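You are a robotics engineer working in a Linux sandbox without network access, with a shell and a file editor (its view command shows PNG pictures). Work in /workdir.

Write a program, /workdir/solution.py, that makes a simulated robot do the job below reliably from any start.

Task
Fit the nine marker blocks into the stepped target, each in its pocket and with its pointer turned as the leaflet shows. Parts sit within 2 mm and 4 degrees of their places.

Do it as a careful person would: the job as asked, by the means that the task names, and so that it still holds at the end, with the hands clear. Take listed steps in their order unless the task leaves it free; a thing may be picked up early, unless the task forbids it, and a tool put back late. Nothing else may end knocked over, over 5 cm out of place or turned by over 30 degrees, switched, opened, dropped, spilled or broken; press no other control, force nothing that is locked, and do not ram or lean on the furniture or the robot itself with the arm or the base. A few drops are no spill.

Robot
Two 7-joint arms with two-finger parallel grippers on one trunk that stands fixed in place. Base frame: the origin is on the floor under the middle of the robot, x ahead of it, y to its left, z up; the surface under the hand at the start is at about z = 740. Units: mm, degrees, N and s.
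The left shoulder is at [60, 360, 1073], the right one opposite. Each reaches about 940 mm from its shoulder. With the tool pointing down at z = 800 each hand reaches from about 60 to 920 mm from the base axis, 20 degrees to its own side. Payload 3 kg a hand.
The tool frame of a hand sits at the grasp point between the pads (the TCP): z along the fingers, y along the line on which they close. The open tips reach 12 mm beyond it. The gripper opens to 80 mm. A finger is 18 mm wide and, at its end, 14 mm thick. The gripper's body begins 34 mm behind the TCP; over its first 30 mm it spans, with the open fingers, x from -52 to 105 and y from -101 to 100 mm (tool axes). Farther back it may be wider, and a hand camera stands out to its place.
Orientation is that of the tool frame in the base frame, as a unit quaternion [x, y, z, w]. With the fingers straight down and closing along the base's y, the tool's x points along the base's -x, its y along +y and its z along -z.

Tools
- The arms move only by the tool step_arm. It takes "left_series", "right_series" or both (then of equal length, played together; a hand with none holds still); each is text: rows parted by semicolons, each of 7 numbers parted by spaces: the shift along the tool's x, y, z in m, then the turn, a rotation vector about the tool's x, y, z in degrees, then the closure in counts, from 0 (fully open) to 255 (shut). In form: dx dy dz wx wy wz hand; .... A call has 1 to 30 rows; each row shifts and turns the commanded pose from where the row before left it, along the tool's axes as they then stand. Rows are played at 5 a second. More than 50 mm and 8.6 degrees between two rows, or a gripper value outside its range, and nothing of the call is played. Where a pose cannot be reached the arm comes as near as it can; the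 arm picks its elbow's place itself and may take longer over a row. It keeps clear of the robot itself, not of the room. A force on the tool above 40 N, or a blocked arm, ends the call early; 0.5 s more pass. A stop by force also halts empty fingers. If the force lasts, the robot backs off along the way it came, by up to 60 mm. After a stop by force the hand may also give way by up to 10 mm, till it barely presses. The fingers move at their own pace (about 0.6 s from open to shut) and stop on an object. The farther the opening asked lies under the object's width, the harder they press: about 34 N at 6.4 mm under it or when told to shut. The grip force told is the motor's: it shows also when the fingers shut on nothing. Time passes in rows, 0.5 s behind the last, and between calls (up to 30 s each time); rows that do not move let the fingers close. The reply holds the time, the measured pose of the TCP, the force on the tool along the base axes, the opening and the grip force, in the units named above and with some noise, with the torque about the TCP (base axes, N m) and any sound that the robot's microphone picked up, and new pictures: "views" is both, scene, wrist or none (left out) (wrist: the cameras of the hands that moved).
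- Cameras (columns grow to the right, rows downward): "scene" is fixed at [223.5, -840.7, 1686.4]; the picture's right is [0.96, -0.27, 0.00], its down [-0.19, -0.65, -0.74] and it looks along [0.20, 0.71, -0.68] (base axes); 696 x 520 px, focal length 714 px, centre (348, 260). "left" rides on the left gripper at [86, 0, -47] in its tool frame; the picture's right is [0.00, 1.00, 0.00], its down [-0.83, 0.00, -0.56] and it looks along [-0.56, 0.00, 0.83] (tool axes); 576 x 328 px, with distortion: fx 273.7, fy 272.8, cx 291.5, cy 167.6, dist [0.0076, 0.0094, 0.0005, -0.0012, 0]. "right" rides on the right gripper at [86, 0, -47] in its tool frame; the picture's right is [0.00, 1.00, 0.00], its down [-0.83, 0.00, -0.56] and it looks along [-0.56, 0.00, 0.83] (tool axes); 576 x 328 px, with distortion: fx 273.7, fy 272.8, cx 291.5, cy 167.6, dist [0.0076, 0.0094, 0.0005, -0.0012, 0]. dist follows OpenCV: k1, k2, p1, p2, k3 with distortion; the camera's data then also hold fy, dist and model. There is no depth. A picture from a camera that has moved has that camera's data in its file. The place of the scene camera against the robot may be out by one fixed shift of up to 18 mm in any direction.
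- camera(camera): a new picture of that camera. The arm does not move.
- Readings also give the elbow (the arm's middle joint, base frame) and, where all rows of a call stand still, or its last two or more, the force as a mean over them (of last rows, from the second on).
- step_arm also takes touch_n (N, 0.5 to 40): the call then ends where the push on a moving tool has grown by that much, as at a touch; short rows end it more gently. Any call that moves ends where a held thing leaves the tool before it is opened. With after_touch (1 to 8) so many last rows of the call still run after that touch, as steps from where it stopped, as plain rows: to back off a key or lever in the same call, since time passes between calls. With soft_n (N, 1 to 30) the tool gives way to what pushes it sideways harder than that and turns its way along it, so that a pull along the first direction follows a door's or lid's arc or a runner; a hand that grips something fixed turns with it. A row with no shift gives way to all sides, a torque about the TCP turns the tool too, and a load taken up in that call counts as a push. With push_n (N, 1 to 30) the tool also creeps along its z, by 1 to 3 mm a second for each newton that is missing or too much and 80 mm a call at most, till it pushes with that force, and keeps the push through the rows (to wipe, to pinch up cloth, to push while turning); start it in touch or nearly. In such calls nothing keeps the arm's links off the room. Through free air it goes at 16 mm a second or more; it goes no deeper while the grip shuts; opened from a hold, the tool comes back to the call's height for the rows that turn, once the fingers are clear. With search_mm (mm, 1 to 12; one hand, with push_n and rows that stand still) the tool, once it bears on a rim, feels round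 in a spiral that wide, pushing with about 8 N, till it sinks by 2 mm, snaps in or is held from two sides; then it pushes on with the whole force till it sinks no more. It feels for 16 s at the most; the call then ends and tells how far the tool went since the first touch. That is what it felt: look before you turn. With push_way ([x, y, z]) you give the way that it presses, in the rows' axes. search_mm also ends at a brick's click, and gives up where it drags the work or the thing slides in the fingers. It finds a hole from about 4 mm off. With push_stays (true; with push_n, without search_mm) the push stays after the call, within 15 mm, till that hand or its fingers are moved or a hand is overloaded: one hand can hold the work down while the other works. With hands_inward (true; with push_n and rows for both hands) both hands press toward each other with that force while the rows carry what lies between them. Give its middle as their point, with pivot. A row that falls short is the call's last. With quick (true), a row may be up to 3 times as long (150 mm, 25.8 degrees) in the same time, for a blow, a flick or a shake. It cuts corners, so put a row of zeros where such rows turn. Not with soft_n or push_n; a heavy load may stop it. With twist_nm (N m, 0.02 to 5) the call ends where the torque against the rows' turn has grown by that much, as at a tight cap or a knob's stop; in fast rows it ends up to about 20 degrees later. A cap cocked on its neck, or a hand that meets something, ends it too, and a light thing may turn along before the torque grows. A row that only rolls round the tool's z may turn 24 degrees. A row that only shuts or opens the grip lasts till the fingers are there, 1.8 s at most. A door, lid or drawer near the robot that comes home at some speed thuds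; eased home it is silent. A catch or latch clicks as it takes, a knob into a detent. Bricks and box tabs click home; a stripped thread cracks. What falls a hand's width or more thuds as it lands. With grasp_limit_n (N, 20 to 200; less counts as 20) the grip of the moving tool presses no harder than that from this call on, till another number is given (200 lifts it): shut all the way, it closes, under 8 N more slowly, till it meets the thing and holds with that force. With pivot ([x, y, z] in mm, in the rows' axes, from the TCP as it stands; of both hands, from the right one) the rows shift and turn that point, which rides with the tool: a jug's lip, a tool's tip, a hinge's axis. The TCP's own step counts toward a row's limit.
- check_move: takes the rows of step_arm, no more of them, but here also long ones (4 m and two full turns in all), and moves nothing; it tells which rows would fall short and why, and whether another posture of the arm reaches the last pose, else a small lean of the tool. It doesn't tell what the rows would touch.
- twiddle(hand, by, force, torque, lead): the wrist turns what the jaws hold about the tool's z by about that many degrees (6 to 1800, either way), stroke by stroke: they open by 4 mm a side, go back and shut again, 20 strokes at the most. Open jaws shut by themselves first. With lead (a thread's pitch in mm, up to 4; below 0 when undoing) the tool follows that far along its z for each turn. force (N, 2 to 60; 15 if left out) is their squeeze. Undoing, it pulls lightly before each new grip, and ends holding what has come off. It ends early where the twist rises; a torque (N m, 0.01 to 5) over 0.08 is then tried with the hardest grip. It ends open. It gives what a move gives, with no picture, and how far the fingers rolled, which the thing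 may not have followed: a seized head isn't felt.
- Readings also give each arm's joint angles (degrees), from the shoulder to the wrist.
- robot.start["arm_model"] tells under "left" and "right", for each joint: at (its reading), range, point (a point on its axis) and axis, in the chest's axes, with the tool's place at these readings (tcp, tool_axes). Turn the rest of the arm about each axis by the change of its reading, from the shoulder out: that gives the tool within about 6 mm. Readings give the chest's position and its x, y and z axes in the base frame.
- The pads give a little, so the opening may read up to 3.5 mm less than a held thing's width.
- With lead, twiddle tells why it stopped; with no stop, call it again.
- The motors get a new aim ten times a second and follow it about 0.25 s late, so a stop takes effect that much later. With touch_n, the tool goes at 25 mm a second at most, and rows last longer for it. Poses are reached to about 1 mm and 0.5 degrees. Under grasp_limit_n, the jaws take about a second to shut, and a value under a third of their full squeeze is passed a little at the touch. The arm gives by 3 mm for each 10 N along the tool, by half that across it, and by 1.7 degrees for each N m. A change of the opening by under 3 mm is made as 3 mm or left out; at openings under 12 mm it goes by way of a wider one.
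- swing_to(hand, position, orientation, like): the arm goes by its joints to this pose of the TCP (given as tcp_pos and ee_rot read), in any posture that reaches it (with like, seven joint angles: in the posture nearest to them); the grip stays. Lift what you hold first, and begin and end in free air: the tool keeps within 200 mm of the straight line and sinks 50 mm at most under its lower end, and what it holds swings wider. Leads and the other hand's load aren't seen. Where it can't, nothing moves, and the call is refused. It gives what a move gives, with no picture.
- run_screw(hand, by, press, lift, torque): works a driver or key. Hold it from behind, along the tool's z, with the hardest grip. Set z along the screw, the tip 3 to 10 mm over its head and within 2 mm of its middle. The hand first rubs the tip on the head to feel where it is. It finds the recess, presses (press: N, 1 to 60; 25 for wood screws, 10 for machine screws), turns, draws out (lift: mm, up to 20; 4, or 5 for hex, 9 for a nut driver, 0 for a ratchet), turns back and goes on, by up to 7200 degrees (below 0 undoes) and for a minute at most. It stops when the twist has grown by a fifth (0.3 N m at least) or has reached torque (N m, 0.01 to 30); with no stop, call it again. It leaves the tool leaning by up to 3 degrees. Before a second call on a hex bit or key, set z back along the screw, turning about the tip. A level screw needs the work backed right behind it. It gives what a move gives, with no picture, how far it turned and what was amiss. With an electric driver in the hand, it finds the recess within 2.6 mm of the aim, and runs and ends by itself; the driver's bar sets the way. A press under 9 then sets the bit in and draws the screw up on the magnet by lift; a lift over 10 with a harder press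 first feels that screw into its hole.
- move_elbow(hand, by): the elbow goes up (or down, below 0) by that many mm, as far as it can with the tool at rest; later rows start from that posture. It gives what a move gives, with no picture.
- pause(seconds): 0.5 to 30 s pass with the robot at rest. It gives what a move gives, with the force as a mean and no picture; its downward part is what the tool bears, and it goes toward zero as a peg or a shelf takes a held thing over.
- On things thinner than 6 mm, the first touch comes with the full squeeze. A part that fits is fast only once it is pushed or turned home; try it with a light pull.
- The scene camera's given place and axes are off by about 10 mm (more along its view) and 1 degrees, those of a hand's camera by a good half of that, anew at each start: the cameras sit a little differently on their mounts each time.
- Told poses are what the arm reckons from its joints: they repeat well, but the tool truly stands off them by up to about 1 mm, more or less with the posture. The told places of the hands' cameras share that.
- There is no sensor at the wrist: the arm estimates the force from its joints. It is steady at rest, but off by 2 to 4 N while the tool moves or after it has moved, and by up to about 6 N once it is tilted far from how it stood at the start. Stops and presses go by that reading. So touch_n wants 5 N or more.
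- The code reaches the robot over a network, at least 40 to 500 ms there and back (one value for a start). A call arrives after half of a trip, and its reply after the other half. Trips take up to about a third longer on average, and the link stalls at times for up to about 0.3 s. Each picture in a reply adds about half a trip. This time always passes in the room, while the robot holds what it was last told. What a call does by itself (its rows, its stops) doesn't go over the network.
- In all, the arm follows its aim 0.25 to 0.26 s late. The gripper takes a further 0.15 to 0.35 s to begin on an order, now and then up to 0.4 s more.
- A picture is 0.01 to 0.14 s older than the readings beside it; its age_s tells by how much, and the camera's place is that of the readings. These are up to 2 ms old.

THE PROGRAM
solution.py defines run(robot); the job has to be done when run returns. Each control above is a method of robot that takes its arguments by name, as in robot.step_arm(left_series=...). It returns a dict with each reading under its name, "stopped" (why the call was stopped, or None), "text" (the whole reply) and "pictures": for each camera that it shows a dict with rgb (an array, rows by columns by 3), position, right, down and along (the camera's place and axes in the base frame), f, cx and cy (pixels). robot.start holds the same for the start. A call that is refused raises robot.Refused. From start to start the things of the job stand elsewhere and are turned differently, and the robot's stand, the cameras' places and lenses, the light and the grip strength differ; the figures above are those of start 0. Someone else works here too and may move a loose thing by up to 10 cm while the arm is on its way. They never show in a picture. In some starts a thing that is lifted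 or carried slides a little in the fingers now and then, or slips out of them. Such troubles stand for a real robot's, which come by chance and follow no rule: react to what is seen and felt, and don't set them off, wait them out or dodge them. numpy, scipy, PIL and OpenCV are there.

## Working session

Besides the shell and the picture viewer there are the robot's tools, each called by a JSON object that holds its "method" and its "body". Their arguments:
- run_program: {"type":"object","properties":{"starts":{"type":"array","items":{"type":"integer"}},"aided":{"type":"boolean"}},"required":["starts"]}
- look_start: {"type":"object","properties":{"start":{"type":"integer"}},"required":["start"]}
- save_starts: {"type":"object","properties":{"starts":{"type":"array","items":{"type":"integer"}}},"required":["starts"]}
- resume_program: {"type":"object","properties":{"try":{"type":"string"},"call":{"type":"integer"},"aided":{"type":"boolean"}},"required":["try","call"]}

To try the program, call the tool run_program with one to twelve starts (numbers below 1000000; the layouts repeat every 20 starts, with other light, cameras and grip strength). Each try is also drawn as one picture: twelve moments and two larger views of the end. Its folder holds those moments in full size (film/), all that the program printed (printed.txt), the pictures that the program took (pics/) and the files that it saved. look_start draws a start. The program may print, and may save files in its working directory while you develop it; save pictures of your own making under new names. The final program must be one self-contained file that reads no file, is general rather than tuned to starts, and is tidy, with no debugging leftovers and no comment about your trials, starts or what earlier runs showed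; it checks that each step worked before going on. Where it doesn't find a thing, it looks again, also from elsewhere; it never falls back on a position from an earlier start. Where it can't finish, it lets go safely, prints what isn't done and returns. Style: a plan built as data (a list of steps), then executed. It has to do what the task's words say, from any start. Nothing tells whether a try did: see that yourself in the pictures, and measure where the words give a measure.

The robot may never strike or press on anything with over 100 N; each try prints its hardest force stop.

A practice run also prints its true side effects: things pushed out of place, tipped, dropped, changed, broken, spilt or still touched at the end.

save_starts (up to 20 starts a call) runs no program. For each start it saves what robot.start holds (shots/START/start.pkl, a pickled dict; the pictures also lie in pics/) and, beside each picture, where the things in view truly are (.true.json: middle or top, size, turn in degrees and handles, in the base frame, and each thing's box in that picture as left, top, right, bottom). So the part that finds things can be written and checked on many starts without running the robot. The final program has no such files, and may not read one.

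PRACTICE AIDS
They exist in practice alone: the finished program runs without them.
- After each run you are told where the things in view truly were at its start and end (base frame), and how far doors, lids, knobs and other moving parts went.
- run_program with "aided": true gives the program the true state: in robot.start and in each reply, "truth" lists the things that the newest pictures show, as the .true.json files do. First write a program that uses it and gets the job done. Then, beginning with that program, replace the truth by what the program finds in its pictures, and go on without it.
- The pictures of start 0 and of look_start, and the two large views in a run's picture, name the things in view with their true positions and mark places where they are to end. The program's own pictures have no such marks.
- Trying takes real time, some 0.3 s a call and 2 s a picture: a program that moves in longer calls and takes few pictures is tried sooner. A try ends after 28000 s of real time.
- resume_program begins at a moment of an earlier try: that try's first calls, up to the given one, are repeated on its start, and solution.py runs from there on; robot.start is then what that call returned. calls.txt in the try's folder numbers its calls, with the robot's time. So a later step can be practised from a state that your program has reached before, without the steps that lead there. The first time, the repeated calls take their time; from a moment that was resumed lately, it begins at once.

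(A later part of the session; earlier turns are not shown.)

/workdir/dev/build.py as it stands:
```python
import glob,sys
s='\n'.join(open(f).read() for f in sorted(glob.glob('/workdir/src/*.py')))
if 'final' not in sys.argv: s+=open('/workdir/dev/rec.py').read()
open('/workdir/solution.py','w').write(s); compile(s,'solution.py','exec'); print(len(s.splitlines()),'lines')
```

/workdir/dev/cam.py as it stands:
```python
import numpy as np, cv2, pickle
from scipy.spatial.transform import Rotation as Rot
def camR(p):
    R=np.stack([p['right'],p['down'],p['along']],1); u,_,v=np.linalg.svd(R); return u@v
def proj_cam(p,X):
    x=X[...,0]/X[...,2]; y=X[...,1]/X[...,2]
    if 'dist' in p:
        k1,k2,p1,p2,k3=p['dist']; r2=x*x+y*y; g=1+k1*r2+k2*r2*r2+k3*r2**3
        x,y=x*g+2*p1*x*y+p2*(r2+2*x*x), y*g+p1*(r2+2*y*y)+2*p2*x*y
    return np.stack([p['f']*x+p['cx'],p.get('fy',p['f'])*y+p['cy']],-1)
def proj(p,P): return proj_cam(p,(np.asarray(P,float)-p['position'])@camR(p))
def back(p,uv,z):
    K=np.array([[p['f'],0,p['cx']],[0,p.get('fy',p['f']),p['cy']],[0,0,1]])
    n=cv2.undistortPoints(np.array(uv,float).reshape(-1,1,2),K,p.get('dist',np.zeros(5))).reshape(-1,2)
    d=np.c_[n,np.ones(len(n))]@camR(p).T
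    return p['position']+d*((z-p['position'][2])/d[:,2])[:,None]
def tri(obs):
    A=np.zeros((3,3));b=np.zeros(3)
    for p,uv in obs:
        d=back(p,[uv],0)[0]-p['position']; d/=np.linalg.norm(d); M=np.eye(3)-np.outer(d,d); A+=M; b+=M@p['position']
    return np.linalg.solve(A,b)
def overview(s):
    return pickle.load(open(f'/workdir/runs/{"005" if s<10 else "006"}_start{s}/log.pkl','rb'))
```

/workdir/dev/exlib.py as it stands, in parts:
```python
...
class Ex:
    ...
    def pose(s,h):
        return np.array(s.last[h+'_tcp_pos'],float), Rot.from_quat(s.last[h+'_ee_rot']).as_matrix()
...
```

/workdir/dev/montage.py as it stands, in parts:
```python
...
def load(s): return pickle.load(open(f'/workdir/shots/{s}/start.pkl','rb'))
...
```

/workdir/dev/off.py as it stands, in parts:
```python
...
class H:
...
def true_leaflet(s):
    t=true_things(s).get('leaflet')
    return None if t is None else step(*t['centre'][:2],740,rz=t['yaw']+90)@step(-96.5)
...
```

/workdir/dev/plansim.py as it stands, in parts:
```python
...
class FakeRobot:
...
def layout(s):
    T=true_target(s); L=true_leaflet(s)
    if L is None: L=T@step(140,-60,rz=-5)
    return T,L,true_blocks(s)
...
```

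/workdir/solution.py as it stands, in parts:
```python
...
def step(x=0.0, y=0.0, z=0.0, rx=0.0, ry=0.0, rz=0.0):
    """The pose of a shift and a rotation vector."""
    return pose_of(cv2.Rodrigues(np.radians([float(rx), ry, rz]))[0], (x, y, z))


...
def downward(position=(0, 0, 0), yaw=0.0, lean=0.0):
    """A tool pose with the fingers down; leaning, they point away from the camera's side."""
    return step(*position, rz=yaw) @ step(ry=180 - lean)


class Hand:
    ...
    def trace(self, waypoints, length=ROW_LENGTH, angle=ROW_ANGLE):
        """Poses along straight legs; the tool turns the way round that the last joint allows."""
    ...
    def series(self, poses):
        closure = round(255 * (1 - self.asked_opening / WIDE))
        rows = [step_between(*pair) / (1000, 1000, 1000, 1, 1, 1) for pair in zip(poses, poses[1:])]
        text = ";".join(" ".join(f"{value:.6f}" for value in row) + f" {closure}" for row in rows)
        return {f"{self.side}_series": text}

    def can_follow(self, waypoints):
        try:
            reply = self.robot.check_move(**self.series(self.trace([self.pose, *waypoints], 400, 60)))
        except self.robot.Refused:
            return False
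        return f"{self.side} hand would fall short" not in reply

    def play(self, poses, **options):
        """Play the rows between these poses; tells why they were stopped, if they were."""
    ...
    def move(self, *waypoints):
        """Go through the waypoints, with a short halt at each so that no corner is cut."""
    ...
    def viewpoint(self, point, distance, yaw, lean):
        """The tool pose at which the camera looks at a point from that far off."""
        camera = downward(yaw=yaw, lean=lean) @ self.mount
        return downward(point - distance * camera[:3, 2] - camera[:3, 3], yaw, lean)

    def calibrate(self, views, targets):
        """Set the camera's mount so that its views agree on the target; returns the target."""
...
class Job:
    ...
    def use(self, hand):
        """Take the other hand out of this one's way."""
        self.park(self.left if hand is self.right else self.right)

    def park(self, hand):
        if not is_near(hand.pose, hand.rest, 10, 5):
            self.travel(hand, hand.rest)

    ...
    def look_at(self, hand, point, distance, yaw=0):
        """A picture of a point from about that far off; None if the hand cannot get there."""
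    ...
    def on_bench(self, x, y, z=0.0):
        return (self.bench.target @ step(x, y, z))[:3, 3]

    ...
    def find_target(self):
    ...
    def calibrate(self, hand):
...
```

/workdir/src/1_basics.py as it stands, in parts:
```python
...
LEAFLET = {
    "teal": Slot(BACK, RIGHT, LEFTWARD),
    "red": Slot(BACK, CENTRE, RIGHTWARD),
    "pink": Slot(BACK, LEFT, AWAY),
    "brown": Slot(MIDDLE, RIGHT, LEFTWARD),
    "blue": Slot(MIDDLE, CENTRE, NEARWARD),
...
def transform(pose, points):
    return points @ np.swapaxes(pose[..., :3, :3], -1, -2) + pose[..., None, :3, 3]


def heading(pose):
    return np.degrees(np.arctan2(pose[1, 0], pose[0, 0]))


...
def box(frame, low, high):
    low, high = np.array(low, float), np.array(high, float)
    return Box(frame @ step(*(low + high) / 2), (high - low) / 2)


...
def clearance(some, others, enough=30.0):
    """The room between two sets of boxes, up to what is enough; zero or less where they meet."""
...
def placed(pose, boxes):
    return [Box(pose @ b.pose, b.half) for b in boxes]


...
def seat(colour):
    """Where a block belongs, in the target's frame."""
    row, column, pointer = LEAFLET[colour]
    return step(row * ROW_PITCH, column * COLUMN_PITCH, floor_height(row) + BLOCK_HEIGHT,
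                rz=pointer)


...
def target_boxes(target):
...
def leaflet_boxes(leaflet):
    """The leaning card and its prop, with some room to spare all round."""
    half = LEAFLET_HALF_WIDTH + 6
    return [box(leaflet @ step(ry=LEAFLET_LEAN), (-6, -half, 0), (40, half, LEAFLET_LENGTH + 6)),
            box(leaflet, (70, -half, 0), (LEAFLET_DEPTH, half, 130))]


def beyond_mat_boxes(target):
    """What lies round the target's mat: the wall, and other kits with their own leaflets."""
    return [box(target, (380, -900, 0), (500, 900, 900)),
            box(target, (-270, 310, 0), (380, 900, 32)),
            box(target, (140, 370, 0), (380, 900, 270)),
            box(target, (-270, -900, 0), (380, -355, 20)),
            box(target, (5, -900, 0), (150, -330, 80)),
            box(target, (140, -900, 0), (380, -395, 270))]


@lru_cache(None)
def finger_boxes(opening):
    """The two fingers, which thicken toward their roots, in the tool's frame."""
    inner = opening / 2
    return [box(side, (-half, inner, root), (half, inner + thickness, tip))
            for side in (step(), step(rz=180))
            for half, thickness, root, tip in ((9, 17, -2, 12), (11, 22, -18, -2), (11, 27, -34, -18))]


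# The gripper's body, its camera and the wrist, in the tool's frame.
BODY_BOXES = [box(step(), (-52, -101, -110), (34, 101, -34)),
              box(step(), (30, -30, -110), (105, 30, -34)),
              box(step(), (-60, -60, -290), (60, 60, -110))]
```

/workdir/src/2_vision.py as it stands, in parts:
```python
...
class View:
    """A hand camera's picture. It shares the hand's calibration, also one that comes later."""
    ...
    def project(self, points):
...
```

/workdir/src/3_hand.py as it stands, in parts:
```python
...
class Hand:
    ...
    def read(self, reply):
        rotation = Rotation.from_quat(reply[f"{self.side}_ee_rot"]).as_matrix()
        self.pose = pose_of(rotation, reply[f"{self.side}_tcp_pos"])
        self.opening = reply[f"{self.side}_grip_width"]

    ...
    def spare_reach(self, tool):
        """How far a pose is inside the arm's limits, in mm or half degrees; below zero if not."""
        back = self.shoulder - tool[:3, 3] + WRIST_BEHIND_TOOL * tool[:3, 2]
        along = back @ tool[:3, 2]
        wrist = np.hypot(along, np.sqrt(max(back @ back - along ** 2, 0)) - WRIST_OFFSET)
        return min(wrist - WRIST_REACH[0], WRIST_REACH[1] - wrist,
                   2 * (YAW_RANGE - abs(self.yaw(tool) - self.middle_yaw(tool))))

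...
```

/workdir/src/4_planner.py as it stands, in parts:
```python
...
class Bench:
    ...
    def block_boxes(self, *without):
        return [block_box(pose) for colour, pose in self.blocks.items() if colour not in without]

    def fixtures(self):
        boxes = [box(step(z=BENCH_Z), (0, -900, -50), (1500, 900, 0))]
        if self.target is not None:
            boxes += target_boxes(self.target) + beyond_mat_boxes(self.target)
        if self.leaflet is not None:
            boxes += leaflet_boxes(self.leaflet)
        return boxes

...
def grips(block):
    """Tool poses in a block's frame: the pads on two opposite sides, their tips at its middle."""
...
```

```bash
cd /workdir; python dev/build.py final; cat >> solution.py <<'EOF'

import pickle
def run(robot):
    job=Job(robot); L,R=job.hands; log=[]
    def snap(h,tag):
        v=h.look(); log.append((tag,h.side,dict(rgb=v.raw,f=v.focal[0],fy=v.focal[1],cx=v.centre[0],cy=v.centre[1],dist=v.lens),h.pose,h.opening,L.pose,R.pose))
    job.use(L); job.find_target(); job.bench.leaflet=job.bench.target@step(120)
    job.calibrate(L); job.calibrate(R)
    T=job.bench.target
    for h,pts in ((R,[(80,-380,0,0),(80,-380,0,-70),(150,-330,0,-40),(80,-400,0,40),(230,-330,0,10)]),(L,[(100,380,0,0),(150,380,0,50),(230,330,0,-10)])):
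        for x,y,z,yaw in pts:
            if job.look_at(h,job.on_bench(x,y,z),380,yaw): snap(h,f'n{x},{y},{yaw}')
    job.park(L)
    R.asked_opening=50
    R.move(downward((420,-130,1060)))
    look=L.viewpoint(np.array([420,-130,1100.]),330,-90,40)
    print(L.can_follow([look]))
    L.move(look)
    for yaw in (0,45,90,180):
        R.move(downward((420,-130,1060),yaw)); snap(L,f'g{yaw}')
    R.move(downward((420,-130,1060),0)); R.move(downward((420,-130,1200),0)); snap(L,'under')
    pickle.dump((log,T,L.mount,R.mount),open('geo.pkl','wb'))
    # behaviour after falling short
    job.park(L)
    R.move(downward((500,-200,1100)))
    r=robot.check_move(**R.series(R.trace([R.pose,downward((960,-200,1100))],400,60))); print({k:v for k,v in r.items() if k not in('text',)})
    print(R.play(R.trace([R.pose,downward((300,-1150,1200))])),R.pose[:3,3])
    g=step(y=100)@R.pose
    print(R.play(R.trace([R.pose,g])),R.pose[:3,3]-g[:3,3])
EOF
```

```text
1245 lines
```

{"method": "run_program", "body": {"starts": [1]}}

```text
start 1: the program ran to its end; ended at 118 s after 76 calls; force stops 0; side effects: none; picture: runs/007_start1/film.png
truly, at the start (base frame, mm): marker block middle [554.0, -101.0, 752.0], turned 124.0 degrees; marker block middle [600.0, 276.0, 752.0], turned -120.0 degrees; marker block middle [465.0, -143.0, 752.0], turned -116.0 degrees; marker block middle [779.0, -152.0, 752.0], turned -5.0 degrees; marker block middle [447.0, -38.0, 752.0], turned 124.0 degrees; marker block middle [417.0, 302.0, 752.0], turned -62.0 degrees; marker block middle [335.0, 123.0, 752.0], turned -52.0 degrees; marker block middle [423.0, 135.0, 752.0], turned 68.0 degrees; marker block middle [411.0, 65.0, 752.0], turned 88.0 degrees;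 green plug middle [499.0, -274.0, 747.0], turned -90.0 degrees; green plug middle [499.0, -326.0, 747.0], turned -90.0 degrees; pocket camera middle [585.0, 447.0, 754.0], turned -86.0 degrees; leaflet middle [820.0, 117.0, 873.0], turned -79.0 degrees; marker tin middle [494.0, 447.0, 752.0], turned -95.0 degrees; green lead middle [399.0, -300.0, 743.0]; wiring chart middle [818.0, -510.0, 873.0], turned -90.0 degrees
truly, at the end (base frame, mm): marker block middle [554.0, -101.0, 752.0], turned 124.0 degrees; marker block middle [465.0, -143.0, 752.0], turned -116.0 degrees; marker block middle [779.0, -152.0, 752.0], turned -5.0 degrees; marker block middle [447.0, -38.0, 752.0], turned 124.0 degrees; marker block middle [411.0, 65.0, 752.0], turned 88.0 degrees
truly, parts that move: brown mailer right inner wall turns from 90 (shut) to 0 (open) degrees: 0 at the start, 0 to 0 on the way, 0 at the end; brown mailer right outer wall turns from 90 (shut) to 0 (open) degrees: -0 at the start, -0 to -0 on the way, -0 at the end; brown mailer right back ear turns from 90 (shut) to 0 (open) degrees: 0 at the start, 0 to 0 on the way, 0 at the end; brown mailer back wall turns from 90 (shut) to 0 (open) degrees: -0 at the start, -0 to -0 on the way, -0 at the end; brown mailer right lid wing turns from 90 (shut) to 0 (open) degrees: 0 at the start, 0 to 0 on the way, 0 at the end; brown mailer tuck flap turns from 90 (shut) to 0 (open) degrees: -0 at the start, -0 to -0 on the way, -0 at the end; brown mailer right wall top turns from 90 (shut) to 0 (open) degrees: -0 at the start, -0 to -0 on the way, -0 at the end
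True
{'stopped': None, 'right hand would fall short': 'row 2 (row 2: the arm is stretched; short by 148.0 mm and 0.0 degrees; no clear posture reaches the last pose from here)', 'pictures': {}}
None [  316.5 -1043.9  1189.5]
None [ 0.2 -0.4 -0.5]
```

```bash
cd /workdir
cat >> dev/off.py <<'EOF'
def draw_boxes(view,boxes,im,scale,col=(0,255,0)):
    for b in boxes:
        for ax in range(3):
            for sg in product((1,-1),repeat=2):
                t=np.linspace(-1,1,9); P=np.zeros((9,3)); P[:,ax]=t; P[:,[i for i in range(3) if i!=ax]]=sg
                W=transform(b.pose,P*b.half)
                if (transform(np.linalg.inv(view.camera),W)[:,2]<20).any(): continue
                u=(view.project(W)+.5)*scale-.5
                cv2.polylines(im,[(u*16).astype(np.int32)],False,col,1,cv2.LINE_AA,4)
def big(view,scale): return cv2.resize(view.raw[:,:,::-1],None,fx=scale,fy=scale,interpolation=cv2.INTER_CUBIC)
EOF
cat > dev/t11.py <<'EOF'
exec(open('/workdir/dev/off.py').read())
log,T,ml,mr=pickle.load(open('/workdir/runs/007_start1/geo.pkl','rb')); print(T[:3,3],[l[0] for l in log])
hs={'left':H(),'right':H()}; hs['left'].mount=ml; hs['right'].mount=mr
V={}
for tag,side,pic,pose,op,Lp,Rp in log:
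    hs[side].pose=pose; hs[side].opening=op; V[tag]=View(hs[side],pic); V[tag].Rp=Rp
if __name__=='__main__':
  ims=[]
  for t in ('g0','g45','g90','g180'):
    v=V[t]; im=big(v,2); draw_boxes(v,placed(v.Rp,BODY_BOXES+finger_boxes(50)),im,2); ims.append(im[::-1,::-1][:,200:950])
  cv2.imwrite('/workdir/view/t11.png',np.vstack([np.hstack(ims[:2]),np.hstack(ims[2:])]))
EOF
python dev/t11.py
```

```text
[563.83 105.22 739.45] ['n80,-380,0', 'n80,-380,-70', 'n150,-330,-40', 'n80,-400,40', 'n230,-330,10', 'n100,380,0', 'n150,380,50', 'n230,330,-10', 'g0', 'g45', 'g90', 'g180', 'under']
```

View /workdir/view/t11.png

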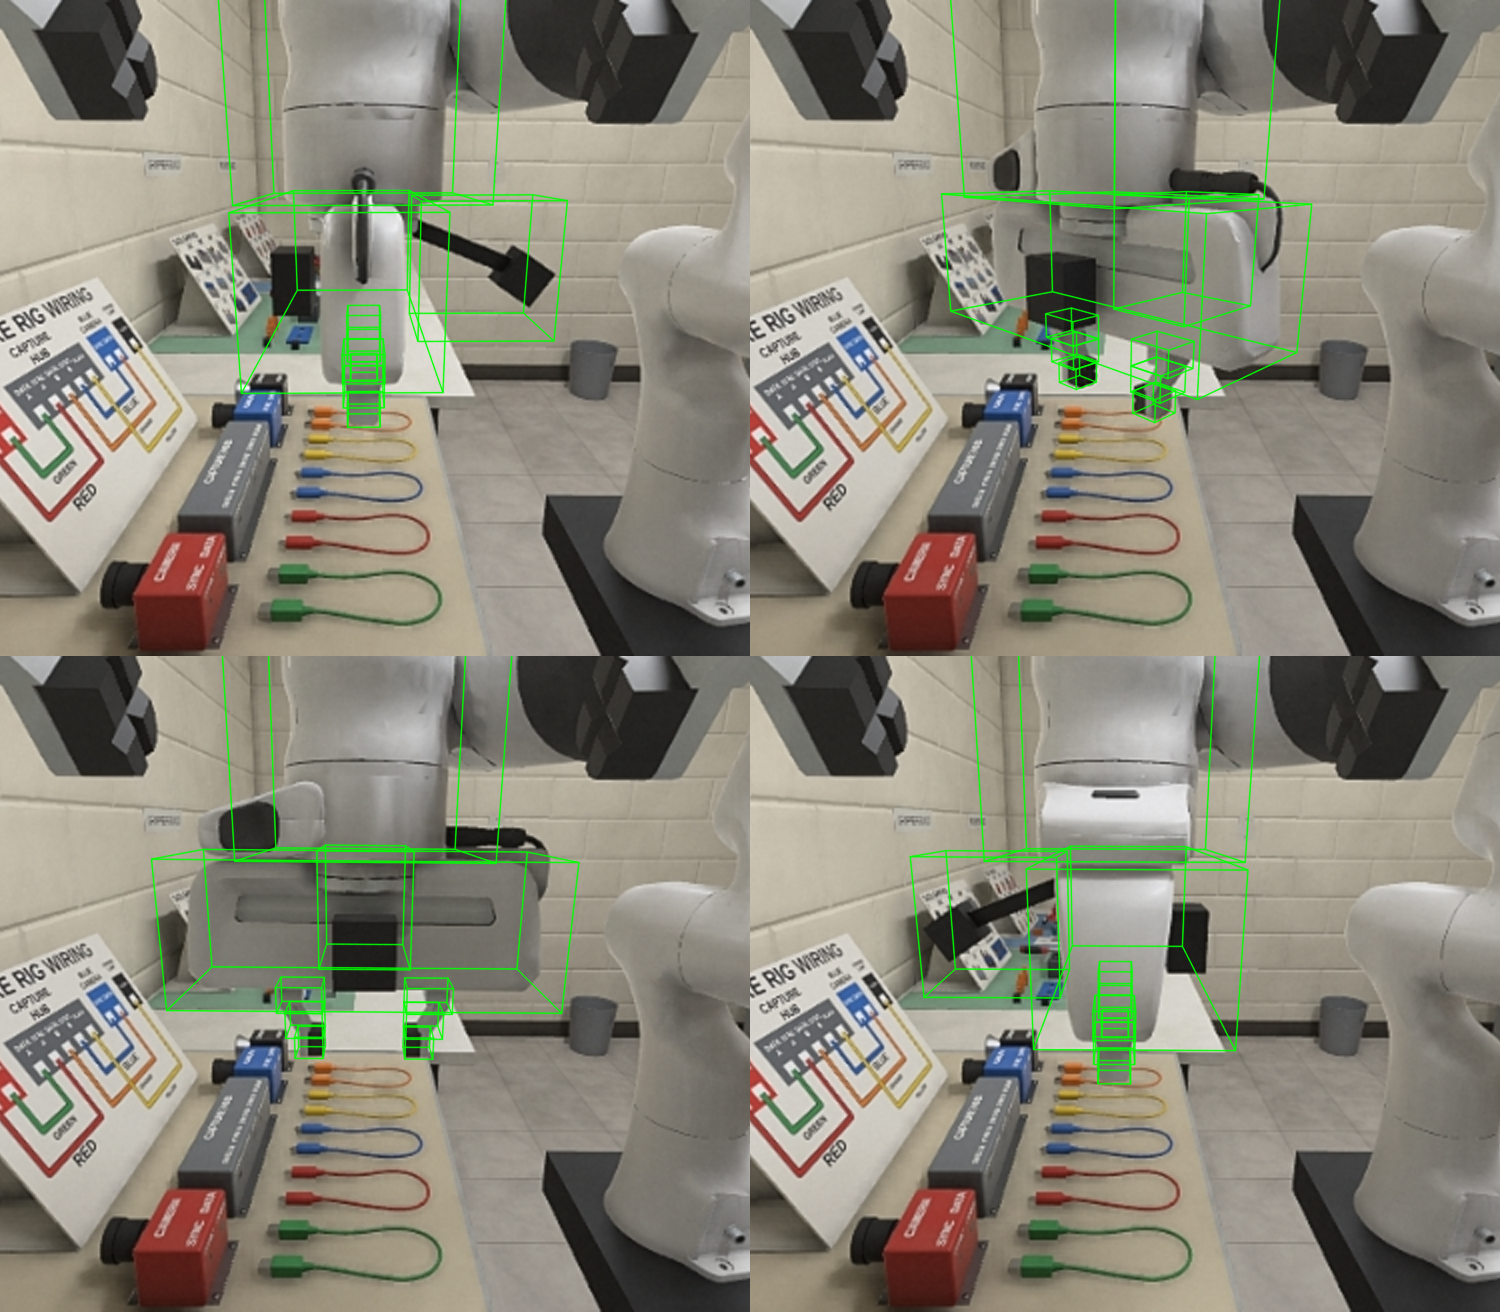

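```bash
cd /workdir; python - <<'EOF'
p='src/1_basics.py'; s=open(p).read()
old=s[s.index("# The gripper's body, its camera"):]
new='''# The gripper's body, its hub, its camera, the wrist's fittings and the wrist, in the tool's frame.
BODY_BOXES = [box(step(), (-24, -103, -110), (24, 103, -34)),
              box(step(), (-52, -32, -110), (32, 32, -34)),
              box(step(), (30, -24, -95), (105, 24, -34)),
              box(step(), (-40, -104, -155), (40, 104, -105)),
              box(step(), (-54, -54, -290), (54, 54, -105))]
'''
s=s.replace(old,new); open(p,'w').write(s)
EOF
cat > dev/t12.py <<'EOF'
__name__='x'; exec(open('/workdir/dev/t11.py').read())
ims=[]
v=V['under']; im=big(v,1.4); draw_boxes(v,placed(v.Rp,BODY_BOXES[:3]),im,1.4); ims.append(im[::-1,::-1])
for t in ['n80,-380,0', 'n80,-380,-70', 'n150,-330,-40', 'n230,-330,10', 'n100,380,0', 'n150,380,50','n230,330,-10']:
    v=V[t]; im=big(v,1.4); draw_boxes(v,beyond_mat_boxes(T)[1:],im,1.4); draw_boxes(v,leaflet_boxes(true_leaflet(1)),im,1.4,(0,0,255)); draw_boxes(v,[box(T,(380,-400,0),(380,400,100))],im,1.4,(255,0,0)); ims.append(im[::-1,::-1])
cv2.imwrite('/workdir/view/t12.png',np.vstack([np.hstack(ims[i:i+2]) for i in (0,2,4,6)]))
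EOF
python dev/t12.py
```

```text
[563.83 105.22 739.45] ['n80,-380,0', 'n80,-380,-70', 'n150,-330,-40', 'n80,-400,40', 'n230,-330,10', 'n100,380,0', 'n150,380,50', 'n230,330,-10', 'g0', 'g45', 'g90', 'g180', 'under']
```

View /workdir/view/t12.png

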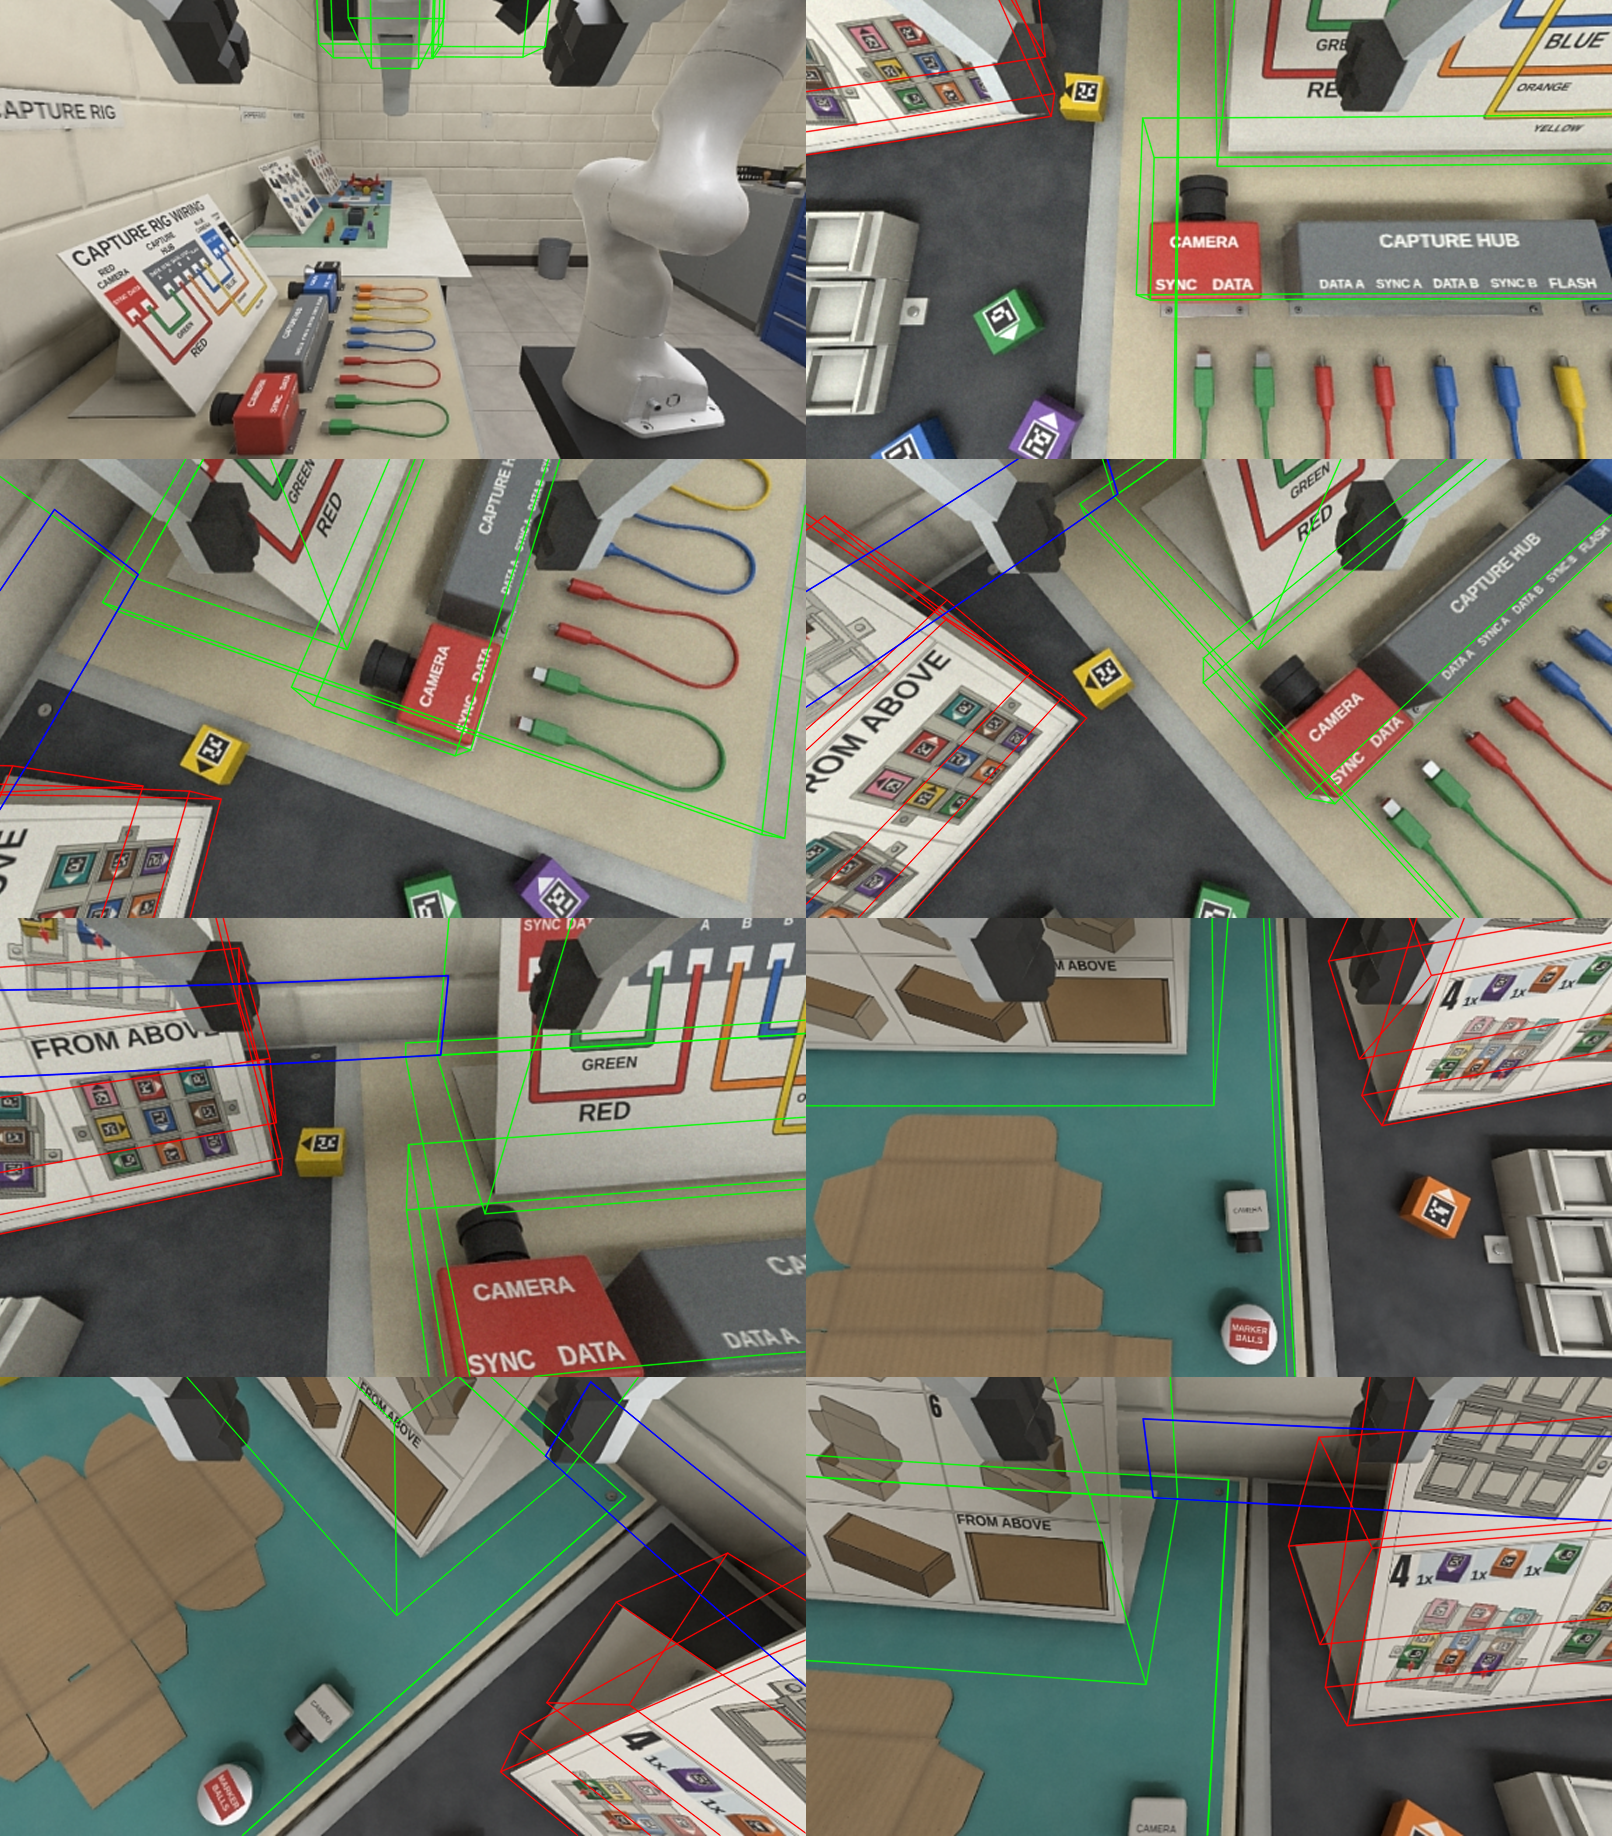

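```bash
cd /workdir; cat > dev/t13.py <<'EOF'
__name__='x'; exec(open('/workdir/dev/t11.py').read())
names=['under','n80,-380,0', 'n80,-380,-70', 'n150,-330,-40', 'n230,-330,10', 'n100,380,0', 'n150,380,50','n230,330,-10']
def tri(*obs):
    o=[]
    for x,y in obs:
        v=V[names[int(y//459)*2+int(x//806)]]; o.append((v,np.array([575,327])-((np.array([x%806,y%459])+.5)/1.4-.5)))
    r=least_squares(lambda p:np.concatenate([v.project(transform(T,p[None]))[0]-u for v,u in o]),[100,0,0]); return r.x.round(),np.abs(r.fun).max().round(1)
print('red top far-left',tri((1153,222),(397,716),(437,1272)))
print('red top near-left',tri((1148,297),(470,746),(1326,802)))
print('lens tip',tri((1204,176),(360,662),(1272,668),(490,1208)))
print('left leaflet foot',tri((1186,1053),(420,1556),(1123,1622)))
print('right leaflet foot',tri((1229,151),(335,635),(1256,629),(494,1195)))
print('table back left',tri((655,1497),(1246,1477)))
print('own leaflet right foot',tri((214,803),(1080,718),(275,1173)), transform(np.linalg.inv(T)@true_leaflet(1),np.array([[0,-210,0.]])))
v=V['g90']; im=big(v,4); draw_boxes(v,placed(v.Rp,BODY_BOXES[2:3]),im,4); a=im[::-1,::-1][250:850,700:1600]
v=V['g45']; im=big(v,4); draw_boxes(v,placed(v.Rp,BODY_BOXES),im,4); b=im[::-1,::-1][250:850,700:1600]
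cv2.imwrite('/workdir/view/t13.png',np.hstack([a,b]))
EOF
python dev/t13.py; ls runs/007_start1/film
```

```text
[563.83 105.22 739.45] ['n80,-380,0', 'n80,-380,-70', 'n150,-330,-40', 'n80,-400,40', 'n230,-330,10', 'n100,380,0', 'n150,380,50', 'n230,330,-10', 'g0', 'g45', 'g90', 'g180', 'under']
red top far-left (array([  66., -338.,   57.]), np.float64(0.8))
red top near-left (array([   3., -334.,   51.]), np.float64(1.9))
lens tip (array([ 113., -380.,   47.]), np.float64(3.9))
left leaflet foot (array([195., 399.,   9.]), np.float64(0.6))
right leaflet foot (array([ 157., -407.,    0.]), np.float64(1.2))
table back left (array([433., 289.,  -3.]), np.float64(0.7))
own leaflet right foot (array([ 200., -216.,    2.]), np.float64(0.5)) [[ 199.7  -214.48    0.92]]
00_0s.png
01_13s.png
02_19s.png
03_31s.png
04_45s.png
05_51s.png
06_67s.png
07_74s.png
08_87s.png
09_101s.png
10_108s.png
11_118s.png
```

View /workdir/runs/007_start1/film.png

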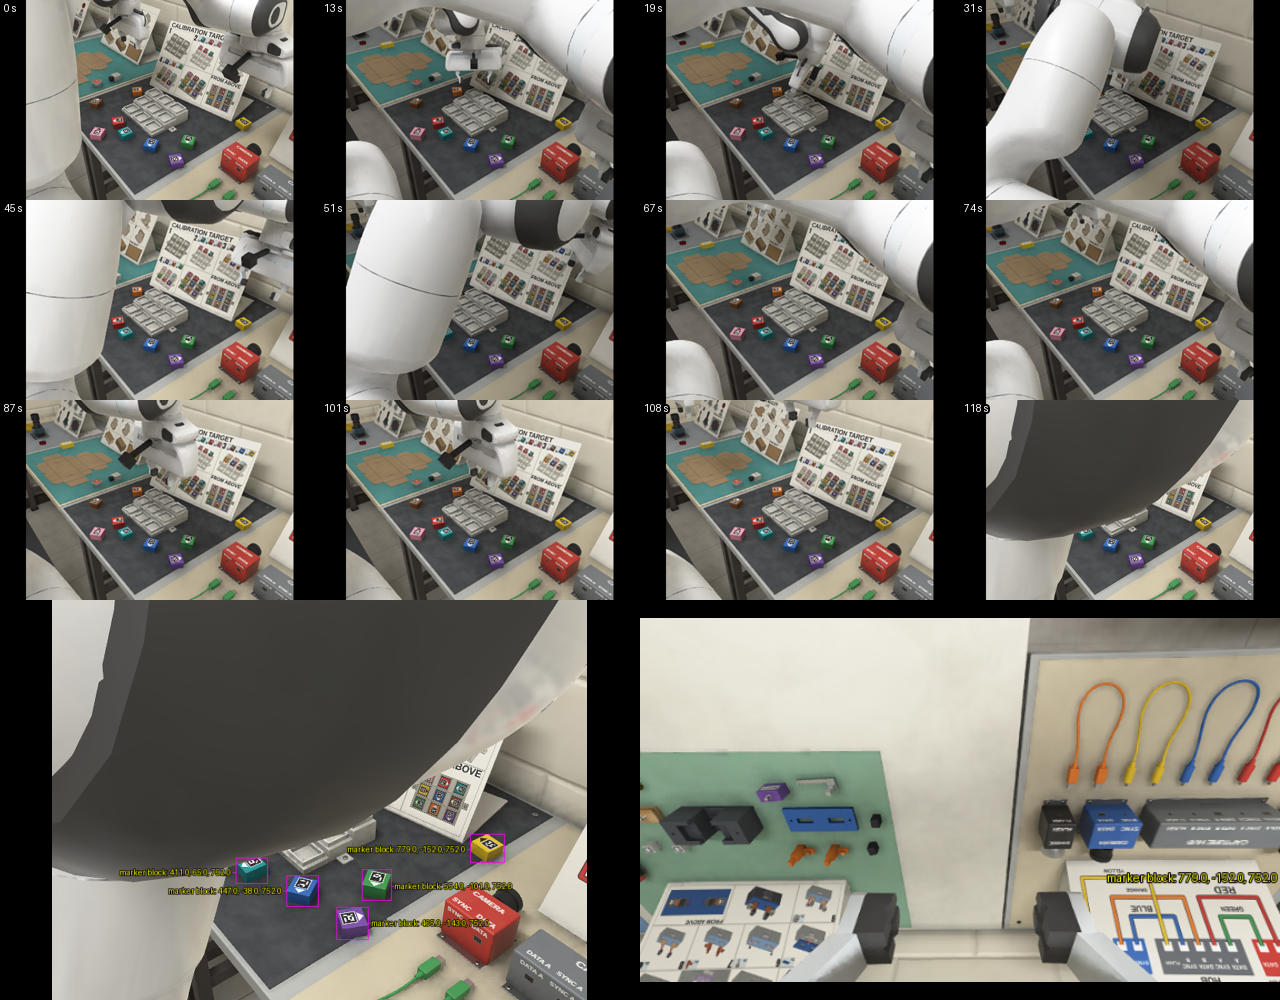

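```bash
cd /workdir
python - <<'EOF'
p='src/1_basics.py'; s=open(p).read()
old=s[s.index("    return [box(target, (380, -900, 0)"):s.index("@lru_cache(None)\ndef finger_boxes")]
new='''    return [box(target, (420, -900, 0), (500, 900, 900)),
            box(target, (-270, 310, 0), (420, 900, 32)),
            box(target, (-270, -900, 0), (0, -360, 20)),
            box(target, (-5, -900, 0), (120, -328, 62)),
            *leaflet_boxes(target @ step(190, 605)), *leaflet_boxes(target @ step(152, -610))]


'''
s=s.replace(old,new); open(p,'w').write(s)
EOF
python dev/plansim.py
```

```text
0 False teaL^-10 redR pinR oraL*^-20 !!there is no way to move the brown block at [ 82. 270.] 1.1s
1 False teaR redL pinL broL bluL !!there is no way to move the yellow block at [ 215. -257.] 1.0s
2 True teaR@90 redR pinL broL bluL yelR purL oraR greR*^20 greR 1.2s
3 True purL*^10 teaR^10@90 redR pinR broL^-10 bluR^20 yelL purL oraR greR^10 1.2s
4 True teaL redR^10 pinL broL bluR yelR purL oraL* oraL greL* greL 1.5s
5 True teaR^10@90 redL^10 pinL^10 broL^20 bluL yelR^20 purL oraL* oraL greR* greR 1.2s
6 False teaL redL pinR broL*^10 broL bluR yelR !!there is no way to move the purple block at [  29. -239.] 1.8s
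7 True teaR redL@-90 pinL broR bluL yelR purL oraL greR^-10@180 1.3s
8 True teaR redR^10 pinL@-90 broR bluR yelR purL oraL*^20 oraL greR 1.2s
9 True teaR redL pinL@-90 broL bluL yelL purR oraL*^-20 oraL greL 1.4s
10 True teaR redL pinL broL bluR yelL purL oraL^10 greL 1.1s
11 True teaL redR pinL* pinL broR bluR^10 yelR*^10 yelR purL* purR oraL greR 1.8s
12 True teaR^10 redL@-90 pinL broL bluR yelR purR oraR greR 1.1s
13 True teaR^-30@180 redL^-30@-180 pinL^20 broL^20 bluL^10 yelL purL oraL greR* greL^20 1.1s
14 True teaL@-90 redL pinL broL@-180 bluR yelL purL oraR greL 1.2s
15 False teaL redR oraL* oraL* oraL* oraL* oraL* oraL* oraL* oraL* oraL* !!loop pink 3.3s
16 True teaR redL pinL^-20 broL bluL yelR purR* purR oraL greR*^-10 greR 1.5s
17 True teaL redR pinR broR bluL yelL purL oraL* oraL greR 1.4s
18 True teaL^10@-90 redR@90 pinL broR bluL yelL purR oraL greR 1.1s
19 False yelR* yelR* yelR* yelR* yelR* yelR* yelR* yelR* yelR* !!loop teal 3.5s
```

```bash
cd /workdir; cat > dev/why.py <<'EOF'
__name__='x'; exec(open('/workdir/dev/plansim.py').read())
def why(s,c,nseated):
    T,L,B=layout(s); job=Job(FakeRobot()); b=job.bench; b.target,b.leaflet,b.blocks=T,L,dict(B)
    for k in list(LEAFLET)[:nseated]: b.blocks[k]=b.seat(k)
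    print('start',s,c,(np.linalg.inv(T)@B[c])[:2,3],heading(B[c]),'leaflet',(np.linalg.inv(T)@L)[:2,3],heading(L), 'in leaflet frame',(np.linalg.inv(L)@B[c])[:2,3])
    groups={'tgt':target_boxes(T),'leaf':leaflet_boxes(L),'nb':beyond_mat_boxes(T),'blk':b.block_boxes(c),'tab':b.fixtures()[:1]}
    for g,lean in grips(B[c]):
        t=B[c]@g; r=[round(h.spare_reach(t)) for h in job.hands]
        if max(r)<0: continue
        o=[]
        for n,bx in groups.items():
            f=clearance(placed(t,finger_boxes(50)),bx); bd=[clearance(placed(t,[p]),bx) for p in BODY_BOXES]
            if f<2: o.append(f'{n}:fing {f:.0f}')
            if min(bd)<4: o.append(f'{n}:body{np.argmin(bd)} {min(bd):.0f}')
        print('  yaw %4.0f lean %3d'%(job.hands[0].yaw(t),lean),r,o)
for a in sys.argv[1:]:
    s,c,n=a.split(','); why(int(s),c,int(n))
EOF
python dev/why.py 0,brown,3 1,yellow,5 6,purple,6 15,pink,2 19,teal,0 | awk '{print}' | cut -c1-150
```

```text
start 0 brown [ 82. 270.] -45.0 leaflet [152.03 -13.09] 6.000000000000001 in leaflet frame [-40.05 288.86]
  yaw -135 lean   0 [137, -76] ['leaf:body0 -6', 'nb:fing -0']
  yaw -135 lean  10 [137, -113] ['leaf:body0 -6', 'nb:fing -3']
  yaw -135 lean -10 [138, -44] ['leaf:body0 -6', 'nb:fing 0']
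  yaw -135 lean  20 [137, -152] ['leaf:body0 -5', 'nb:fing -5', 'nb:body2 -10']
  yaw -135 lean -20 [138, -16] ['leaf:body0 -4', 'nb:fing 2']
  yaw -135 lean  30 [137, -192] ['leaf:body0 -4', 'nb:fing -6', 'nb:body2 -28', 'tab:body2 4']
  yaw -135 lean -30 [138, 4] ['leaf:body0 3']
  yaw  -45 lean   0 [236, -76] ['nb:fing -0']
  yaw  -45 lean  10 [213, -82] ['nb:fing -3']
  yaw  -45 lean -10 [225, -73] ['nb:fing 0']
  yaw  -45 lean  20 [195, -89] ['nb:fing -5', 'nb:body2 -10']
  yaw  -45 lean -20 [195, -72] ['nb:fing 2']
  yaw  -45 lean  30 [183, -98] ['nb:fing -6', 'nb:body2 -28', 'tab:body2 4']
  yaw  -45 lean -30 [163, -73] ['leaf:body4 -16']
  yaw   45 lean   0 [123, -76] ['leaf:body0 -6', 'nb:fing -0']
  yaw   45 lean  10 [122, -44] ['leaf:body0 -6', 'nb:fing 0']
  yaw   45 lean -10 [123, -113] ['leaf:body0 -6', 'nb:fing -3']
  yaw   45 lean  20 [122, -16] ['leaf:body0 -4', 'nb:fing 2', 'blk:body2 -2']
  yaw   45 lean -20 [123, -152] ['leaf:body0 -5', 'nb:fing -5']
  yaw   45 lean  30 [122, 4] ['leaf:body0 3', 'blk:body2 -20', 'tab:body2 4']
  yaw   45 lean -30 [123, -192] ['leaf:body0 -4', 'nb:fing -6', 'nb:body1 -2']
start 1 yellow [ 215. -257.] 85.0 leaflet [161.27  -6.41] 11.0 in leaflet frame [   4.93 -256.23]
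  yaw   -5 lean   0 [-89, 44] ['leaf:fing -11', 'leaf:body0 -30']
  yaw   -5 lean  10 [-61, 74] ['leaf:fing -8', 'leaf:body0 -21']
  yaw   -5 lean -10 [-121, 10] ['leaf:fing -10', 'leaf:body0 -37']
  yaw   -5 lean  20 [-37, 99] ['leaf:fing -8', 'leaf:body0 -13']
  yaw   -5 lean  30 [-18, 117] ['leaf:fing -8', 'leaf:body0 -5', 'tab:body2 4']
  yaw   85 lean   0 [-89, 44] ['leaf:body1 -8']
  yaw   85 lean  10 [-108, 55] ['leaf:body1 1']
  yaw   85 lean -10 [-73, 30] ['leaf:body4 -20']
  yaw   85 lean  20 [-129, 63] ['nb:body2 2']
  yaw   85 lean -20 [-59, 14] ['leaf:body3 -35']
  yaw   85 lean  30 [-151, 68] ['nb:body4 -26', 'tab:body2 4']
  yaw -185 lean   0 [-89, 44] ['leaf:fing -11', 'leaf:body0 -30']
  yaw -185 lean  10 [-121, 10] ['leaf:fing -10', 'leaf:body0 -37']
  yaw -185 lean -10 [-61, 74] ['leaf:fing -8', 'leaf:body0 -21']
  yaw -185 lean -20 [-37, 82] ['leaf:fing -8', 'leaf:body0 -13']
  yaw -185 lean -30 [-18, 82] ['leaf:fing -8', 'leaf:body0 -5']
start 6 purple [  29. -239.] 93.0 leaflet [105.51 -80.32] -1.0 in leaflet frame [ -73.73 -160.  ]
  yaw    3 lean   0 [101, 176] ['nb:body0 -0']
  yaw    3 lean  10 [122, 176] ['nb:body0 -7']
  yaw    3 lean -10 [76, 176] ['nb:body0 -7']
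  yaw    3 lean  20 [122, 176] ['nb:body0 -12']
  yaw    3 lean -20 [50, 176] ['nb:body0 -12']
  yaw    3 lean  30 [122, 168] ['nb:body0 -14', 'tab:body2 4']
  yaw    3 lean -30 [21, 149] ['leaf:body4 -3', 'nb:body0 -13']
  yaw -267 lean   0 [-43, 232] ['leaf:body0 -7', 'nb:body2 -0']
  yaw -267 lean  10 [-43, 221] ['leaf:body0 -9', 'nb:body2 -21']
  yaw -267 lean -10 [-43, 241] ['leaf:body0 -5']
  yaw -267 lean  20 [-42, 214] ['leaf:body0 -11', 'nb:body2 -37']
  yaw -267 lean -20 [-43, 224] ['leaf:body0 -7']
  yaw -267 lean  30 [-42, 211] ['leaf:body0 -14', 'nb:body2 -49', 'tab:body2 4']
  yaw -267 lean -30 [-43, 204] ['leaf:body0 -9']
  yaw -177 lean   0 [101, 84] ['leaf:body2 -9', 'nb:body0 -0']
  yaw -177 lean  10 [76, 84] ['leaf:body2 -22', 'nb:body0 -7']
  yaw -177 lean -10 [122, 84] ['nb:body0 -7']
  yaw -177 lean  20 [50, 84] ['leaf:body2 -32', 'nb:body0 -12']
  yaw -177 lean -20 [138, 84] ['nb:body0 -12']
  yaw -177 lean  30 [21, 84] ['leaf:body2 -42', 'nb:body0 -13', 'tab:body2 4']
  yaw -177 lean -30 [138, 84] ['nb:body0 -14']
  yaw  -87 lean   0 [101, -4] ['leaf:body0 -7']
  yaw  -87 lean  10 [125, -4] ['leaf:body0 -5']
  yaw  -87 lean -10 [73, -4] ['leaf:body0 -9']
  yaw  -87 lean  20 [144, -5] ['leaf:body0 -7']
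  yaw  -87 lean -20 [43, -4] ['leaf:body0 -11']
  yaw  -87 lean  30 [159, -5] ['tgt:body2 3', 'leaf:body0 -9', 'tab:body2 4']
  yaw  -87 lean -30 [12, -3] ['leaf:body0 -14', 'nb:body1 3']
start 15 pink [-113.   37.] -54.0 leaflet [167.56 -48.63] -2.0 in leaflet frame [-283.38   75.79]
  yaw -144 lean   0 [174, 66] ['tgt:fing 0']
  yaw -144 lean  10 [181, 66] ['tgt:fing -0', 'tgt:body2 4']
  yaw -144 lean -10 [165, 66] ['tgt:fing -0']
  yaw -144 lean  20 [180, 66] ['tgt:fing -0', 'tgt:body2 -15']
  yaw -144 lean -20 [160, 66] ['tgt:fing -1']
  yaw -144 lean  30 [180, 66] ['tgt:fing -1', 'tgt:body2 -23', 'tab:body2 4']
  yaw -144 lean -30 [159, 66] ['tgt:fing -0']
  yaw  -54 lean   0 [174, 14] ['tgt:fing -0']
  yaw  -54 lean  10 [147, 13] ['tgt:fing -7']
  yaw  -54 lean -10 [207, 14] ['tgt:fing -7']
  yaw  -54 lean  20 [126, 13] ['tgt:fing -6', 'blk:body2 -2']
  yaw  -54 lean -20 [243, 14] ['tgt:fing -7']
  yaw  -54 lean  30 [114, 13] ['tgt:fing -5', 'blk:body2 -14', 'tab:body2 4']
  yaw  -54 lean -30 [206, 14] ['tgt:fing -7']
  yaw   36 lean   0 [79, 192] ['tgt:fing 0']
  yaw   36 lean  10 [79, 194] ['tgt:fing -0']
  yaw   36 lean -10 [79, 158] ['tgt:fing -0']
  yaw   36 lean  20 [79, 194] ['tgt:fing -1']
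  yaw   36 lean -20 [80, 120] ['tgt:fing -0']
  yaw   36 lean  30 [78, 194] ['tgt:fing -0', 'tab:body2 4']
  yaw   36 lean -30 [80, 81] ['tgt:fing -1']
  yaw -234 lean   0 [1, 192] ['tgt:fing -0']
  yaw -234 lean  10 [1, 199] ['tgt:fing -7']
  yaw -234 lean -10 [1, 183] ['tgt:fing -7']
  yaw -234 lean  20 [1, 202] ['tgt:fing -7', 'tgt:body2 -2']
  yaw -234 lean -20 [1, 171] ['tgt:fing -6']
  yaw -234 lean  30 [1, 201] ['tgt:fing -7', 'tgt:body2 -17', 'tab:body2 4']
  yaw -234 lean -30 [1, 157] ['tgt:fing -5']
start 19 teal [  84. -249.] 118.00000000000001 leaflet [139.51  -3.68] 1.0 in leaflet frame [ -59.79 -244.31]
  yaw   28 lean   0 [-156, 152] ['nb:body0 -0']
  yaw   28 lean  10 [-148, 181] ['nb:body0 -7']
  yaw   28 lean -10 [-166, 120] ['nb:body0 -1']
  yaw   28 lean  20 [-143, 203] ['nb:body0 -12']
  yaw   28 lean -20 [-177, 85] ['nb:body0 3']
  yaw   28 lean  30 [-140, 219] ['nb:body0 -18', 'tab:body2 4']
  yaw   28 lean -30 [-190, 49] ['leaf:body4 -16']
  yaw -242 lean   0 [-156, 152] ['leaf:body0 -15', 'nb:body2 -0']
  yaw -242 lean  10 [-192, 136] ['leaf:body0 -15', 'nb:body2 -19']
  yaw -242 lean -10 [-124, 166] ['leaf:body0 -13']
  yaw -242 lean  20 [-230, 117] ['leaf:body0 -15', 'nb:body2 -19']
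  yaw -242 lean -20 [-97, 167] ['leaf:body0 -8']
  yaw -242 lean  30 [-269, 95] ['leaf:body0 -14', 'nb:body2 -19', 'tab:body2 4']
  yaw -242 lean -30 [-76, 167] ['leaf:body0 -4']
  yaw  -62 lean   0 [-156, 93] ['leaf:body0 -15']
  yaw  -62 lean  10 [-124, 93] ['leaf:body0 -13']
  yaw  -62 lean -10 [-192, 93] ['leaf:body0 -15', 'nb:body0 2']
  yaw  -62 lean  20 [-97, 93] ['leaf:body0 -8']
  yaw  -62 lean -20 [-230, 94] ['leaf:body0 -15', 'nb:body0 -5']
  yaw  -62 lean  30 [-76, 93] ['leaf:body0 -4', 'tab:body2 4']
  yaw  -62 lean -30 [-269, 94] ['leaf:body0 -14', 'nb:body0 -13']
```

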